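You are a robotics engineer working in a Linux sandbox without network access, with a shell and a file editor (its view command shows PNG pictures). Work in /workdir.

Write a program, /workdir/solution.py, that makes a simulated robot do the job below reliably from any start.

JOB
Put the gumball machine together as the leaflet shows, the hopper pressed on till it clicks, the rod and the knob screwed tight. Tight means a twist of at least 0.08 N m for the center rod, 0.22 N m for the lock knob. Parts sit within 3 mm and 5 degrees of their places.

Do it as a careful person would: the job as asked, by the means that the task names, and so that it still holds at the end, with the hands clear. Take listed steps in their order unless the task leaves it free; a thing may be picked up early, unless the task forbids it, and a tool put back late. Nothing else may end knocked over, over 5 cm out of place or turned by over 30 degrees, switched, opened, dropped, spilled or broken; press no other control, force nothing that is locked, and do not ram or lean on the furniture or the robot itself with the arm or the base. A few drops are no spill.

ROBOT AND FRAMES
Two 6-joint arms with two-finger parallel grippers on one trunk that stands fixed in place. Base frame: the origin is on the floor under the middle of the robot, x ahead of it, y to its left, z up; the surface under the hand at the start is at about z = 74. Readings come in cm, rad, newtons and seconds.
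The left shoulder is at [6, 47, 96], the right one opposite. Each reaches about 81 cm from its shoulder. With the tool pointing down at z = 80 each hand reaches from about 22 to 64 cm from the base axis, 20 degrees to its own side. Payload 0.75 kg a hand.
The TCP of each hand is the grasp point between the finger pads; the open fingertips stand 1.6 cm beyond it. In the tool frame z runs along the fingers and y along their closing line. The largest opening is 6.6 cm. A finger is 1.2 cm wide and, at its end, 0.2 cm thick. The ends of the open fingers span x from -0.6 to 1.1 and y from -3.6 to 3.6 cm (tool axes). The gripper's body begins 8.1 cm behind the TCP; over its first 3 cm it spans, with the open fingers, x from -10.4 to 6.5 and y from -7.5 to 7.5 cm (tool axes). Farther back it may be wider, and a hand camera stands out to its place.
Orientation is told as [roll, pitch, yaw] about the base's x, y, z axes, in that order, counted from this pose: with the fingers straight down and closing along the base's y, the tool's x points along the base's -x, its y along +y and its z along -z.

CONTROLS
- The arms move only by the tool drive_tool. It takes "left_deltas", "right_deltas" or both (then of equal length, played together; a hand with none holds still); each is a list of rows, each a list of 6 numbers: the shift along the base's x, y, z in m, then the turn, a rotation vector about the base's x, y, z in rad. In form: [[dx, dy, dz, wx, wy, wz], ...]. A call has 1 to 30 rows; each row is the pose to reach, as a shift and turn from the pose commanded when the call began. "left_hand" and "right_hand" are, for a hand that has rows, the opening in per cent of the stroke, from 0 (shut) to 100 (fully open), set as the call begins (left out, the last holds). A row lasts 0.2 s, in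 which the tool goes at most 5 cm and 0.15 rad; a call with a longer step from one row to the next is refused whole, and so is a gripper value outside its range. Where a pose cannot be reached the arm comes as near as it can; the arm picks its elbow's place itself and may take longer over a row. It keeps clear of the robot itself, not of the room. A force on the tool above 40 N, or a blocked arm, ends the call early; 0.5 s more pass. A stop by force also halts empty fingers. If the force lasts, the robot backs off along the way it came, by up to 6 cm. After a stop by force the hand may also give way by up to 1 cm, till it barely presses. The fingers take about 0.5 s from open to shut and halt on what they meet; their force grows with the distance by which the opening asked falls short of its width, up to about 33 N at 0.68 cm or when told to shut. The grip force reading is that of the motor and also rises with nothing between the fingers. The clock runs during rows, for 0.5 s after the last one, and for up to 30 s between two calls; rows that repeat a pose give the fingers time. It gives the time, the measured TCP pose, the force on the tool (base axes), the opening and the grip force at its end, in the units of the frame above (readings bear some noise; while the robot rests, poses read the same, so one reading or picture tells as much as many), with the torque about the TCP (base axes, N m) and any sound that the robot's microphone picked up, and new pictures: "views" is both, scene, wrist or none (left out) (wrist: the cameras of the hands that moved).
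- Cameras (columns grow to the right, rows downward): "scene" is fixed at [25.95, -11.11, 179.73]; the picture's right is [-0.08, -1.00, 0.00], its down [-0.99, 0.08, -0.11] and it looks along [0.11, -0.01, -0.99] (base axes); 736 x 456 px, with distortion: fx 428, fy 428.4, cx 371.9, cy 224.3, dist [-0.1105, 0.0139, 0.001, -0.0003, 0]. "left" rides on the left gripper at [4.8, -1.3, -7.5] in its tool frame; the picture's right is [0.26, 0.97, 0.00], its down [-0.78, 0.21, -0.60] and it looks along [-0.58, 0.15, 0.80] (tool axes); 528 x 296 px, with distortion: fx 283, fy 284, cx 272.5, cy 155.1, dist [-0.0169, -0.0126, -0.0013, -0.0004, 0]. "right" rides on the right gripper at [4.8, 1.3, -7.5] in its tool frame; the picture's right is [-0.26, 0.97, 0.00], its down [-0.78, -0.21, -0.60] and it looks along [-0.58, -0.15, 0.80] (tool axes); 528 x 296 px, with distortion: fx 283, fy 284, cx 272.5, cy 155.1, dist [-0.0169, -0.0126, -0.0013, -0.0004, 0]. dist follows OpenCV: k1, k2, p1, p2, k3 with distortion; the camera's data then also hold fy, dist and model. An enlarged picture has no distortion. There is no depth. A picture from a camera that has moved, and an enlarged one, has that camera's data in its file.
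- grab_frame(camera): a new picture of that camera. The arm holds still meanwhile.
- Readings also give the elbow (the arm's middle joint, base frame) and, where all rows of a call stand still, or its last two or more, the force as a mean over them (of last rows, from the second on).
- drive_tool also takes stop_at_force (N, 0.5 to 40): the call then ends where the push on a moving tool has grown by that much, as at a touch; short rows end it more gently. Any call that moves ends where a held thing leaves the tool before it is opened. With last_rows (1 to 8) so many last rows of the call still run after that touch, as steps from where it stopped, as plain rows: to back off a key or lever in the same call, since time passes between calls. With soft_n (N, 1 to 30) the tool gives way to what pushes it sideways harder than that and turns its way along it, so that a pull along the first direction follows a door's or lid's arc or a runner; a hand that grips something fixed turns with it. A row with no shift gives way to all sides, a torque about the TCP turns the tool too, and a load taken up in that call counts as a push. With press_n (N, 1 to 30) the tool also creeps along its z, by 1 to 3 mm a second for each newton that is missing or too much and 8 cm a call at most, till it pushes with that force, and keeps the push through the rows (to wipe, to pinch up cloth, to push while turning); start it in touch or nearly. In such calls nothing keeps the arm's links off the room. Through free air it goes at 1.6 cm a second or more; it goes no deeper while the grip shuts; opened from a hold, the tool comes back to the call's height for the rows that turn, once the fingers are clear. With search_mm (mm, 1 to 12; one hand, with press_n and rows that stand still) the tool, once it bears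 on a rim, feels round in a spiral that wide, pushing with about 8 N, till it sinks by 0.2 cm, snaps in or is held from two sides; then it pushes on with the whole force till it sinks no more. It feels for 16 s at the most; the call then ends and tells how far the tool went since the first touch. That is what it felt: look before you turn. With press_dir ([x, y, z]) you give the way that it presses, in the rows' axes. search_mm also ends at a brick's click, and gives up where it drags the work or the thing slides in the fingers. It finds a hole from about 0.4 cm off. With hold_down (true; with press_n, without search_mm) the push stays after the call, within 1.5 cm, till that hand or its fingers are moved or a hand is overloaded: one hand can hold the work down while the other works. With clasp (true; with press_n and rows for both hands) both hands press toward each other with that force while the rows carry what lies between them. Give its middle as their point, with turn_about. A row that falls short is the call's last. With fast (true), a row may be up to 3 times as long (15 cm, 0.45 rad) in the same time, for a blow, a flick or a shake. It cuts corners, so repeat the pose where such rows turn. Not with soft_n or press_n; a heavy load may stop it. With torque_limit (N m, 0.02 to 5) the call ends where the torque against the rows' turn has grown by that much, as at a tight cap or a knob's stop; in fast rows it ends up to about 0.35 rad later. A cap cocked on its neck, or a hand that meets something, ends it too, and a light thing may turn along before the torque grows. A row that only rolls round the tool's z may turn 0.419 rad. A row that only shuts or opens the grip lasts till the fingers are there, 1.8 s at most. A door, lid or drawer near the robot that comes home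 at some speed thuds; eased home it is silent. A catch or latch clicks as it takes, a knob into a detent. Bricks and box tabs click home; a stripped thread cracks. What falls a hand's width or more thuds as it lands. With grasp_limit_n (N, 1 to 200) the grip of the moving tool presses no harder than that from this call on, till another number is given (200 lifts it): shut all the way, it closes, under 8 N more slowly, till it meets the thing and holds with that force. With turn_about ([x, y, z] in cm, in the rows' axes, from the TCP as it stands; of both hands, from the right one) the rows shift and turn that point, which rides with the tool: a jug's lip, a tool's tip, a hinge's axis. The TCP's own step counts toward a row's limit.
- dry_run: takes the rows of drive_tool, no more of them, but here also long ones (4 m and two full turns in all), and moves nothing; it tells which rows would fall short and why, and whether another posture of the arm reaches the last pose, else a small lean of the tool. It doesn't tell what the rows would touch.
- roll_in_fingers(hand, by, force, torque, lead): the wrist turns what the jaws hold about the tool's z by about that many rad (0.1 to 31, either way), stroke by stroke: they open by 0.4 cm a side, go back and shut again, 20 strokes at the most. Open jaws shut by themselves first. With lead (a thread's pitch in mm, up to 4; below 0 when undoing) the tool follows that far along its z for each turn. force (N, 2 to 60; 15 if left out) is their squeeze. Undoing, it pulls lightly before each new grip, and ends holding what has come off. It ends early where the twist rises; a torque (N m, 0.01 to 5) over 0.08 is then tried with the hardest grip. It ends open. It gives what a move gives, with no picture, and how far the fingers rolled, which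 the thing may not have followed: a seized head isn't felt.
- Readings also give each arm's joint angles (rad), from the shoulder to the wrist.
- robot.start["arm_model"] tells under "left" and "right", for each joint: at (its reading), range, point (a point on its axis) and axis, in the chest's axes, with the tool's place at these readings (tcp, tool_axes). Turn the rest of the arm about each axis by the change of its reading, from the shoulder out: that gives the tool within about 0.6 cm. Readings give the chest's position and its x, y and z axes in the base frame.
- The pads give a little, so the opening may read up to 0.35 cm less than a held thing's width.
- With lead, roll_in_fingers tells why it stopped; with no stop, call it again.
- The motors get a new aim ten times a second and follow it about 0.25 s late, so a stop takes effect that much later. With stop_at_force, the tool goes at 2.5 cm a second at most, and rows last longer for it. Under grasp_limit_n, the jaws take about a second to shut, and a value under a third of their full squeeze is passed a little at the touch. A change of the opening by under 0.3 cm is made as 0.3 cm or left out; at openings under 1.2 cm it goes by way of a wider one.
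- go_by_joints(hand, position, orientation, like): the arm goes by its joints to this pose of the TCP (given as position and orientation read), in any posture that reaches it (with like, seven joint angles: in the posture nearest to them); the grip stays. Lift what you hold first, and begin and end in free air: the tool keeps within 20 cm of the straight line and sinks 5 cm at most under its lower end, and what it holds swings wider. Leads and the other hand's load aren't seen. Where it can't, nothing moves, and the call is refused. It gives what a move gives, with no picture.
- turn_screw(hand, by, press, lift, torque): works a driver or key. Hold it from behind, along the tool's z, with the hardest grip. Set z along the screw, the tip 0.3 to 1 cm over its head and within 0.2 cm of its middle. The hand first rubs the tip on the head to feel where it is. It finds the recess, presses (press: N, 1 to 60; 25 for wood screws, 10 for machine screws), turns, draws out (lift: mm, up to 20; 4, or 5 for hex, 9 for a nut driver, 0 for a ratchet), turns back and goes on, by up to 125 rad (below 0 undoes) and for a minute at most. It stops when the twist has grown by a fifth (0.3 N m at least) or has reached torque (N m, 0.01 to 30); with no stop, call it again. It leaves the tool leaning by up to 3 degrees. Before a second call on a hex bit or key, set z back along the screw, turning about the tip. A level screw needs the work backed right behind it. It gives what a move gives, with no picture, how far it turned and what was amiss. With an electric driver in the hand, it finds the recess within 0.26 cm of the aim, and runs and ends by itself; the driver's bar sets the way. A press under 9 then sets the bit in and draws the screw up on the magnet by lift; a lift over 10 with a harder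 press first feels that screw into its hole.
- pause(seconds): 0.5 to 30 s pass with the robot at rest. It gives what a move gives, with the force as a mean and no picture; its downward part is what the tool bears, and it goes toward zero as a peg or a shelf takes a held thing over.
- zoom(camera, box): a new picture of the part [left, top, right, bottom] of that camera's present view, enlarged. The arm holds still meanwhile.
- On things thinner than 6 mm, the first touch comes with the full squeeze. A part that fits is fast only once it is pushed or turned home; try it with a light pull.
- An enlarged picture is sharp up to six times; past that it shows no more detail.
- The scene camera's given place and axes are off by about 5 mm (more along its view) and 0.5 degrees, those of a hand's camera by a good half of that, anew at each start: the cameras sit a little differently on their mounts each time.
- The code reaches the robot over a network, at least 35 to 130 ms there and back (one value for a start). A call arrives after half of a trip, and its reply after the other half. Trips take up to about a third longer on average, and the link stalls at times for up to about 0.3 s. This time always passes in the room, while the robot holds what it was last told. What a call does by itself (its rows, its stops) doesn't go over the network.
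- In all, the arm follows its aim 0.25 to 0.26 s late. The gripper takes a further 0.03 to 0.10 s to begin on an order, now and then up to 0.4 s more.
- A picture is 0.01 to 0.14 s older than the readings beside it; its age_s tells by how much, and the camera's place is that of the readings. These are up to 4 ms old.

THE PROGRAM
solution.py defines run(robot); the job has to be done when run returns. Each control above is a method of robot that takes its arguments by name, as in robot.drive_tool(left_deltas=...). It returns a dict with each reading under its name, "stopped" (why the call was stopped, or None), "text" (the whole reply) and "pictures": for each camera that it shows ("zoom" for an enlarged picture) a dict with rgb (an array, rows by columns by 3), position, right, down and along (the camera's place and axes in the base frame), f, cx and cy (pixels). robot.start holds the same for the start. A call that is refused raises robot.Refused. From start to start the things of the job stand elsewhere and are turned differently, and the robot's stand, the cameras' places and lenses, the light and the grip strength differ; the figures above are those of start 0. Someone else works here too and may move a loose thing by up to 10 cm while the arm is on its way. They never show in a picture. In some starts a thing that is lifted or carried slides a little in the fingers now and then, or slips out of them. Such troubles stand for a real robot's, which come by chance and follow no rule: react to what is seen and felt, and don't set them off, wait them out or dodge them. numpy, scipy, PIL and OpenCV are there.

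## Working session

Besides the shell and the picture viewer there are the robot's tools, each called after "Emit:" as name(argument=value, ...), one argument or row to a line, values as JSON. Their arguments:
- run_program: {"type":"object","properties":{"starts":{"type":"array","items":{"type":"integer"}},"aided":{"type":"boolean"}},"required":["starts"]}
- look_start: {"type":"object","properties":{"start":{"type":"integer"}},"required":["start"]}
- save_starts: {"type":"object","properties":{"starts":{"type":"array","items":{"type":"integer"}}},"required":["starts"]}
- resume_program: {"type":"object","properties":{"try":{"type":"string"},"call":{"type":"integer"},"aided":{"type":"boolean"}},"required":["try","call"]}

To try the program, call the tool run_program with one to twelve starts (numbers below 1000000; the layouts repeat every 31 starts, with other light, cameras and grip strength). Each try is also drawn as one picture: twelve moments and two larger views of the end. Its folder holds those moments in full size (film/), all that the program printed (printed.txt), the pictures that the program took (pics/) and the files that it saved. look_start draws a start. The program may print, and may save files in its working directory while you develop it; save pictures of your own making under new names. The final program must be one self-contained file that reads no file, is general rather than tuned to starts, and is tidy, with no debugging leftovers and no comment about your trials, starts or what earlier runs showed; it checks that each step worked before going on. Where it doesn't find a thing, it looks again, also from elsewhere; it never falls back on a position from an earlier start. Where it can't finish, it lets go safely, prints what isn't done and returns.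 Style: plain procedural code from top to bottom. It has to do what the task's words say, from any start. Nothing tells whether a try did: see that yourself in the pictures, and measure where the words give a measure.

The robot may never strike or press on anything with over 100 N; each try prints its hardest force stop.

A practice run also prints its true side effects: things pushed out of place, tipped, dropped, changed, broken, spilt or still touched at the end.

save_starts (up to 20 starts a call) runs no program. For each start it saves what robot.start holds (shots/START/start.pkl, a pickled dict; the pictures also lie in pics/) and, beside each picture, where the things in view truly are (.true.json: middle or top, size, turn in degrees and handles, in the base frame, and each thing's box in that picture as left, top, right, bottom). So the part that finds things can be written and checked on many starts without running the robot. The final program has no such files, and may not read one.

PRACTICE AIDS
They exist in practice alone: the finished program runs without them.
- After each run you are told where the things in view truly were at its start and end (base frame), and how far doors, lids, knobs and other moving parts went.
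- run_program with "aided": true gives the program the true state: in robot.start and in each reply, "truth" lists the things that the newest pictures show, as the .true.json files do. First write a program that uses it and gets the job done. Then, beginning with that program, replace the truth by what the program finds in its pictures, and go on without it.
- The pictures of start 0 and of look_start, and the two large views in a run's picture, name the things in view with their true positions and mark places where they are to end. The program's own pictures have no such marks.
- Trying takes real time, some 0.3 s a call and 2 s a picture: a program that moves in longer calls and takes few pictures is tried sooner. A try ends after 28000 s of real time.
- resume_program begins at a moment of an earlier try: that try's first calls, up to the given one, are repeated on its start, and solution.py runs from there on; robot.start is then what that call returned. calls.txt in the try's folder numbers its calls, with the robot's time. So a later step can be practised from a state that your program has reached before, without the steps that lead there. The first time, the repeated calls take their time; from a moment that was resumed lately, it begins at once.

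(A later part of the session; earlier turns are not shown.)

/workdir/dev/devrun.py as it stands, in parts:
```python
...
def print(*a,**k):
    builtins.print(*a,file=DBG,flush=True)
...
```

```bash
cd /workdir; cat dev/refit.py | head -60; cat dev/sub.py; cat dev/lg.sh dev/cl.py dev/ms.py dev/ps.sh; ls runs | tail -20
```

```text
from load import *
B={'lid':(dict(ro=4.85,h0=.25,r1=4.38,h1=.96,br=1.585,h2=1.79,top=3.1,hole=.39),'ro top',
     lambda p:mesh(lathe([(p.hole,0),(p.ro,0),(p.ro,p.h0),(p.r1,p.h1),(p.br,p.h2),(p.br,p.top),(p.hole,p.top)],RED,True,48))),
   'knob':(dict(r=1.38,h=1.4,r1=1.22,h1=1.75,r2=.61,top=2.1),'r top',
     lambda p:mesh(lathe([(p.r,0),(p.r,p.h),(p.r1,p.h1),(p.r2,p.top)],GOLD,sides=24))),
   'ring':(dict(ro=4.4,ri=3.32,rs=4.0,h=1.2,t=.78),'ro',
     lambda p:mesh(lathe([(p.rs,0),(p.ro,0),(p.ro,p.h),(p.ri,p.h),(p.ri,p.t),(p.rs,p.t)],BLACK,True,48))),
   'wheel':(dict(ro=3.4,ri=3.04,h=.89,hi=.55,hr=1.07,top=2.5,st=.2),'ro',
     lambda p:mesh(lathe([(p.ri,0),(p.ro,0),(p.ro,p.h),(p.ri,p.h)],WHITE,True),lathe([(p.hi,0),(p.hr,0),(p.hr,p.top),(p.hi,p.top)],WHITE,True,24),*[moved(block(1.0,3.06,-p.st,p.st,0,p.h,WHITE),pose(yaw=k*np.pi/3)) for k in range(6)])),
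   'rod':(dict(hr=.8,hh=7.,sr=.3,top=11.),'top',lambda p:mesh(lathe([(p.hr,0),(p.hr,p.hh)],STEEL,sides=6),lathe([(p.sr,p.hh),(p.sr,p.top)],STEEL,sides=16))),
   'hopper':(dict(w=5.2,z0=.55,z1=1.08,ri=3.62,ro=3.9,zc=2.6,rc=3.75,zt=2.93,pr=.48,pz=3.67,sr=.3,top=5.),'w z0',
     lambda p:mesh(block(-p.w,p.w,-p.w,p.w,p.z0,p.z1,RED),lathe([(p.ri,p.z1),(p.ro,p.z1),(p.ro,p.zc),(p.rc,p.zt),(p.ri,p.zt)],RED,True),lathe([(p.pr,p.z1),(p.pr,p.pz)],RED,sides=16),lathe([(p.sr,p.pz),(p.sr,p.top)],STEEL,sides=16))),
   'cup':(dict(x=2.5,y=2.4,h=3.8,t=.21,c=.15,fl=.2),'x',lambda p:mesh(loft([oblong(p.x,p.y,0,p.c),oblong(p.x,p.y,p.h,p.c),oblong(p.x-p.t,p.y-p.t,p.h,.05),oblong(p.x-p.t,p.y-p.t,p.fl,.05)],BLACK))),
   'plate':(dict(ro=3.4,hi=1.22,hr=1.7,top=1.6,bh=.34,ba=.99),'ro',lambda p:mesh(lathe([(p.hi,0),(p.hr,0),(p.hr,p.top),(p.hi,p.top)],BLUE,True,32),*[moved(prism([(p.ro*np.cos(a),p.ro*np.sin(a)) for a in np.linspace(0,p.ba,6)]+[(1.5*np.cos(a),1.5*np.sin(a)) for a in np.linspace(p.ba,0,6)],0,p.bh,BLUE),pose(yaw=k*2*np.pi/3)) for k in range(3)])),
}
def gather(n,runs,most=7):
    V=[]
    for r in runs:
        O=load_run(r)['obs']
        for cam in ('left','right'):
            c={o['call']:o for o in O if o['name']==n and o['view']['camera']==cam and o['fit'] and o['fit']['count']>80 and o['fit']['merit']>.3}
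            c=list(c.values()); 
            for o in [c[k] for k in sorted(set(np.linspace(0,len(c)-1,most).astype(int)))] if c else []:
                sh,T,A,oth=obs_things(o); v=obs_view(o)
                oth=[t for t in oth if length(t[1][:3,3]-A[:3,3])<16]
                V.append(dict(v=v,T=A,o=oth,cam=cam))
    return V
def refit(n,V,P,fix,build,sigs=(4,4,3,3,2,2,1.5,1.5,1.5)):
    names=[k for k in P if k not in fix.split()]; bd=lambda P:build(type('o',(),P))
    for sig in sigs:
        M=bd(P); dV=np.array([(bd(dict(P,**{k:P[k]+1e-3}))['points']-M['points'])/1e-3 for k in names])
        H=np.eye(len(names))/.1**2; g=np.zeros(len(names)); keep=[]
        for w_ in V:
            v,T=w_['v'],w_['T']; S=edge_samples(v,M,T,w_['o'])
            if len(S['points'])<20: keep.append(None); continue
            nr,off,w=match_edges(v,S,sig); piv=apply(T,M['middle']); J=pixel_rates(v,S['points'],nr,piv)
            e=M['edges'][S['edges']]; t=S['share'][None,:,None]
            K=((dV[:,e[:,0]]*(1-t)+dV[:,e[:,1]]*t)@T[:3,:3].T*J[None,:,:3]).sum(2).T; w_['sc']=w.mean(); w=w/sig**2
            A=np.linalg.inv(J.T@(J*w[:,None])+np.diag(1/np.square([.3,.3,.3,.01,.01,.02]))); Bm=J.T@(K*w[:,None]); c=J.T@(w*off)
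            H+=K.T@(K*w[:,None])-Bm.T@A@Bm; g+=K.T@(w*off)-Bm.T@A@c; keep.append((A,Bm,c,piv))
        d=np.linalg.solve(H,g)
        for k,x in zip(names,d): P[k]=round(float(P[k]+x),3)
        for w_,q in zip(V,keep):
            if q: w_['T']=twist(q[0]@(q[2]-q[1]@d),q[3])@w_['T']
        print(sig,P if sig in(sigs[-1],) else '',[round(float(np.mean([x['sc'] for x in V if x['cam']==c and 'sc' in x])),3) for c in('left','right')],flush=True) if sig==sigs[-1] else 0
if __name__=='__main__':
    for n in sys.argv[1:]:
        V=gather(n,['045_start20','045_start5','045_start4','045_start1'],4); P,fix,b=B[n]; print(n,len(V))
        M=b(type('o',(),P)); print('before',[round(float(np.mean([match_edges(x['v'],edge_samples(x['v'],M,x['T'],x['o']),1.5)[2].mean() for x in V if x['cam']==c])),3) for c in('left','right')])
        refit(n,V,dict(P),fix,b)
def sub(p,a,b,n=1):
    p='/workdir/src/'+p if '/' not in p else p
    s=open(p).read(); assert s.count(a)==n,(p,a,s.count(a)); open(p,'w').write(s.replace(a,b))
#!/bin/bash
# brief log of a run
grep -v "^   obs\|tried\|^    low\|^    press\|^CHECK\|pick miss" /workdir/runs/$1/dbg.txt | cut -c1-${2:-170}
import pickle,sys,numpy as np
np.set_printoptions(precision=2,suppress=True,linewidth=200)
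L=pickle.load(open('/workdir/runs/%s/log.pkl'%sys.argv[1],'rb'))['log']
a,b=int(sys.argv[2]),int(sys.argv[3])
for i in range(a-1,min(b,len(L))):
    n,kw,r=L[i]
    if n in('zoom','grab_frame'): print(i+1,n,kw.get('camera')); continue
    h='left' if 'left_deltas' in kw or kw.get('hand')=='left' else 'right'
    rows=kw.get(h+'_deltas')
    print(i+1,n[:5],h,len(rows) if rows else '',np.array(rows[-1])*[100,100,100,1,1,1] if rows else '',{k:v for k,v in kw.items() if 'deltas' not in k and k not in('position','orientation')} or '',r.get(h+'_position'),np.array(r.get(h+'_joint angles')),np.array(r.get(h+'_ft_force')).round(0),r.get('heard') or '',r['stopped'] or '')
    if len(sys.argv)>4: print(r['text'])
import sys,re,glob,collections,numpy as np
D=collections.defaultdict(list)
for f in [x for a in sys.argv[1:] for x in glob.glob('/workdir/runs/%s*/dbg.txt'%a)]:
    cur=None
    for l in open(f):
        m=re.match(r'CHECKPOINT ([a-z]+)(_held|_in)?',l)
        if m: cur=(m[1],m[2] or '')
        m=re.match(r'   obs\d+ #\d+ (\w+) (\w+) n(\d+) m([\d.]+) s(\d+)',l)
        if m and cur and (m[2]==cur[0] or m[1]=='scene'): D[m[2],m[1],'' if m[1]=='scene' else cur[1]].append((float(m[4]),int(m[3])))
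for k in sorted(D):
    a=np.array(D[k]); print('%-28s'%' '.join(k),len(a),np.percentile(a[:,0],[0,5,50]).round(2),'n',np.percentile(a[:,1],[0,50]).round())
#!/bin/bash
cd /workdir; export OMP_NUM_THREADS=1 OPENBLAS_NUM_THREADS=1
dev/py dev/plansim.py "range($1,$2,2)" > /tmp/o0 2>&1 & dev/py dev/plansim.py "range($1+1,$2,2)" > /tmp/o1 2>&1; wait; cat /tmp/o0 /tmp/o1 | sort -n
041_start20
041_start8
042_start20
043_start20
044_start0
044_start1
044_start2
044_start20
044_start3
044_start4
044_start5
044_start8
045_start0
045_start1
045_start20
045_start4
045_start5
045_start8
046_start4
047_start0
```

```bash
cd /workdir; for s in 0 1 4 8; do echo == $s; grep -n "^    press\|pop\|snap" runs/045_start$s/dbg.txt | cut -c1-130 | head -40; done
```

```text
== 0
467:    press [-0.4, -0.8, 7.4] ([41.6, -11.4, 85.1], -166.0)
468:    press [-0.2, -1.3, 11.9] ([41.6, -11.4, 85.1], -166.0)
469:    press [-2.3, -2.3, 15.5] ([41.6, -11.4, 85.1], -166.0)
470:    press [-1.7, -3.9, 19.0] ([41.6, -11.4, 85.1], -166.0)
471:    press [-4.2, -5.4, 20.0] ([41.6, -11.4, 85.1], -166.0)
472:    press [-5.0, -5.2, 21.1] ([41.6, -11.4, 85.1], -166.0)
473:   #368 drive_tool: heard: snap
474:    press [-4.4, -5.8, 24.0] ([41.6, -11.5, 85.0], -166.0)
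2422:   #1324 drive_tool: heard: pop
2716:    press [4.0, 3.1, 9.5] ([41.4, -11.5, 85.1], -165.0)
2717:    press [4.1, 2.8, 11.6] ([41.4, -11.5, 85.1], -165.0)
2718:    press [3.3, 2.7, 14.0] ([41.4, -11.5, 85.1], -165.0)
2719:    press [4.3, 3.2, 16.6] ([41.4, -11.5, 85.1], -165.0)
2720:    press [2.4, 1.9, 18.1] ([41.4, -11.5, 85.1], -165.0)
2721:    press [3.0, 2.4, 21.6] ([41.4, -11.5, 85.1], -165.0)
2722:    press [2.6, 2.2, 21.7] ([41.4, -11.5, 85.1], -165.0)
2723:    press [3.3, 2.0, 24.5] ([41.4, -11.5, 85.1], -165.0)
2724:    press [7.0, 3.5, 25.4] ([41.4, -11.5, 85.0], -165.0)
2725:    press [7.8, 3.8, 23.5] ([41.4, -11.5, 85.0], -165.0)
2799:    press [3.8, 3.5, 7.3] ([41.4, -11.5, 85.1], -166.0)
2800:    press [2.2, 3.2, 10.4] ([41.4, -11.5, 85.1], -166.0)
2801:    press [3.7, 3.3, 13.3] ([41.4, -11.5, 85.1], -166.0)
2802:    press [3.7, 3.0, 14.8] ([41.4, -11.5, 85.1], -166.0)
2803:    press [2.3, 3.5, 18.0] ([41.4, -11.5, 85.1], -166.0)
2804:    press [3.7, 2.3, 19.0] ([41.4, -11.5, 85.0], -166.0)
2805:    press [5.3, 4.9, 22.3] ([41.4, -11.5, 85.0], -166.0)
2806:    press [3.6, 3.2, 24.7] ([41.4, -11.5, 85.0], -166.0)
2807:    press [6.6, 4.9, 28.3] ([41.4, -11.5, 85.0], -166.0)
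2808:    press [6.3, 4.4, 31.7] ([41.4, -11.5, 85.0], -166.0)
2882:    press [5.8, 2.8, 7.1] ([41.4, -11.6, 85.0], -166.0)
2883:    press [5.0, 3.7, 9.2] ([41.4, -11.6, 85.0], -166.0)
2884:    press [5.0, 4.2, 12.5] ([41.4, -11.6, 85.0], -166.0)
2885:    press [5.2, 5.0, 13.9] ([41.4, -11.6, 85.0], -166.0)
2886:    press [5.4, 3.1, 17.3] ([41.4, -11.6, 85.0], -166.0)
2887:    press [5.3, 2.9, 18.8] ([41.4, -11.6, 85.0], -166.0)
2888:    press [5.1, 3.5, 23.0] ([41.4, -11.6, 85.0], -166.0)
2889:    press [5.2, 2.6, 25.9] ([41.4, -11.6, 85.0], -166.0)
2890:    press [6.1, 4.3, 30.6] ([41.4, -11.6, 85.0], -166.0)
2891:    press [4.4, 2.3, 34.2] ([41.4, -11.6, 85.0], -166.0)
== 1
386:    press [-0.5, -0.6, 7.7] ([44.9, -17.5, 85.1], -73.0)
387:    press [-2.0, -2.2, 12.3] ([44.9, -17.5, 85.1], -73.0)
388:    press [-3.7, -3.5, 15.8] ([44.9, -17.5, 85.1], -73.0)
389:    press [-3.5, -3.4, 18.6] ([44.9, -17.5, 85.1], -73.0)
390:    press [-3.7, -2.9, 18.3] ([44.9, -17.5, 85.1], -73.0)
391:    press [-5.5, -4.0, 19.0] ([44.9, -17.5, 85.1], -73.0)
392:   #281 drive_tool: heard: snap
393:    press [-4.8, -5.9, 24.7] ([44.8, -17.6, 85.0], -73.0)
== 4
378:    press [-0.3, -2.4, 8.4] ([39.8, -13.7, 85.1], 91.0)
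379:    press [-0.9, -3.6, 14.0] ([39.8, -13.7, 85.1], 91.0)
380:    press [-1.9, -3.3, 17.2] ([39.8, -13.7, 85.1], 91.0)
381:    press [-3.9, -5.0, 17.5] ([39.8, -13.7, 85.1], 91.0)
382:    press [-2.6, -4.4, 18.7] ([39.8, -13.7, 85.1], 91.0)
383:   #269 drive_tool: heard: snap
384:    press [-4.0, -5.3, 24.2] ([39.8, -13.8, 85.0], 91.0)
1500:   #857 drive_tool: heard: pop
1579:    press [0.4, 1.2, 3.0] ([39.5, -14.1, 85.1], 89.0)
1580:    press [1.7, 1.2, 8.9] ([39.5, -14.1, 85.1], 89.0)
1581:    press [1.5, 2.0, 12.9] ([39.5, -14.1, 85.1], 89.0)
1582:    press [1.2, 2.4, 15.4] ([39.5, -14.1, 85.1], 89.0)
1583:    press [0.9, 1.4, 17.6] ([39.5, -14.1, 85.1], 89.0)
1584:    press [1.2, 1.0, 20.5] ([39.5, -14.1, 85.0], 89.0)
1585:    press [1.9, 0.3, 24.8] ([39.5, -14.1, 85.0], 89.0)
1586:    press [3.1, 1.3, 22.5] ([39.5, -14.1, 85.0], 89.0)
1587:    press [2.1, 1.4, 29.8] ([39.5, -14.1, 85.0], 89.0)
1588:   #889 drive_tool: heard: snap
1589:    press [1.9, -0.5, 34.1] ([39.5, -14.1, 85.0], 89.0)
== 8
355:    press [2.0, 0.6, 7.9] ([44.7, -17.8, 85.1], 89.0)
356:    press [0.7, -1.1, 11.2] ([44.7, -17.8, 85.1], 89.0)
357:    press [-0.4, -1.2, 14.5] ([44.8, -17.8, 85.1], 89.0)
358:    press [-2.7, -5.3, 17.8] ([44.8, -17.8, 85.1], 89.0)
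359:    press [-2.8, -3.2, 18.1] ([44.8, -17.8, 85.1], 89.0)
360:    press [-3.2, -2.1, 18.1] ([44.8, -17.8, 85.1], 89.0)
361:   #297 drive_tool: heard: snap
362:    press [-4.4, -3.5, 25.2] ([44.7, -17.8, 85.0], 89.0)
2854:   #1425 drive_tool: heard: pop
2934:    press [3.7, 1.7, 6.7] ([44.2, -18.4, 85.0], 87.0)
2935:    press [4.5, 2.0, 9.3] ([44.2, -18.4, 85.0], 87.0)
2936:    press [4.0, 1.4, 12.8] ([44.2, -18.4, 85.0], 87.0)
2937:    press [5.0, 0.3, 15.5] ([44.2, -18.4, 85.0], 87.0)
2938:    press [5.5, 2.2, 18.1] ([44.2, -18.4, 85.0], 87.0)
2939:    press [5.0, 2.6, 19.8] ([44.2, -18.4, 85.0], 87.0)
2940:    press [5.0, 1.8, 23.7] ([44.2, -18.4, 85.0], 87.0)
2941:    press [4.9, 1.9, 28.4] ([44.2, -18.4, 85.0], 87.0)
2942:    press [3.5, 0.9, 33.2] ([44.2, -18.4, 85.0], 87.0)
2943:    press [3.7, 2.0, 32.1] ([44.2, -18.4, 85.0], 87.0)
3017:    press [0.2, 2.7, 9.6] ([43.7, -18.3, 85.0], 86.0)
3018:    press [-1.5, 0.8, 13.4] ([43.7, -18.3, 85.0], 86.0)
3019:    press [1.3, 2.4, 15.9] ([43.7, -18.3, 85.0], 86.0)
3020:    press [-0.9, 1.8, 17.7] ([43.7, -18.3, 85.0], 86.0)
3021:    press [-1.0, 0.9, 20.9] ([43.7, -18.3, 85.0], 86.0)
3022:    press [1.1, 1.6, 23.4] ([43.7, -18.3, 85.0], 86.0)
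3023:    press [1.5, 1.7, 27.8] ([43.7, -18.3, 85.0], 86.0)
3024:    press [2.6, 2.2, 31.5] ([43.7, -18.3, 85.0], 86.0)
3025:    press [0.2, 2.4, 25.8] ([43.7, -18.3, 85.0], 86.0)
3026:    press [0.8, 1.5, 36.7] ([43.7, -18.3, 85.0], 86.0)
```

```bash
cd /workdir; grep -h -o "right hand out of reach.\{0,300\}\|left hand out of reach.\{0,300\}" -r runs/046_start4/*.txt runs/047_start0/*.txt 2>/dev/null | head -3; dev/py - <<'E'
import pickle,glob,collections,re
seen=collections.Counter()
for r in glob.glob('/workdir/runs/04[4-7]*/log.pkl'):
    try: L=pickle.load(open(r,'rb'))['log']
    except Exception as e: print(r,e); continue
    for i,(n,kw,rep) in enumerate(L):
        for l in rep['text'].split('\n'):
            if 'reach' in l or 'short' in l:
                k=re.sub(r'[-\d.]+','#',l)[:260]
                if not seen[k]: print(r[14:24],i+1,n,l[:330],'| keys',[x for x in rep if not x.startswith(('left_','right_','chest'))])
                seen[k]+=1
print(len(seen))
E
```

```text
045_start5 422 drive_tool left hand out of reach, approached as far as the arm can: row 7 (row 7: joint 2 at its end (1 is at the shoulder); short by 0.3 cm and 0.0 rad) | keys ['stopped', 'text', 'clock', 'left hand out of reach, approached as far as the arm can', "left joints allow a turn about the tool's z of", 'truth']
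045_start8 1337 drive_tool right hand out of reach, approached as far as the arm can: row 7 (row 7: joint 2 at its end (1 is at the shoulder); short by 0.4 cm and 0.0 rad) | keys ['stopped', 'text', 'clock', 'right hand out of reach, approached as far as the arm can', "right joints allow a turn about the tool's z of", 'truth']
045_start4 631 drive_tool right hand out of reach, approached as far as the arm can: row 4 (row 4: the arm would meet the robot's body; short by 1.2 cm and 0.0 rad) | keys ['stopped', 'text', 'clock', 'right hand out of reach, approached as far as the arm can', "right joints allow a turn about the tool's z of", 'truth']
045_start4 785 drive_tool right hand out of reach, approached as far as the arm can: row 7 (row 7: the arm is stretched; short by 1.2 cm and 0.0 rad) | keys ['stopped', 'text', 'clock', 'right hand out of reach, approached as far as the arm can', "right joints allow a turn about the tool's z of", 'truth']
4
```

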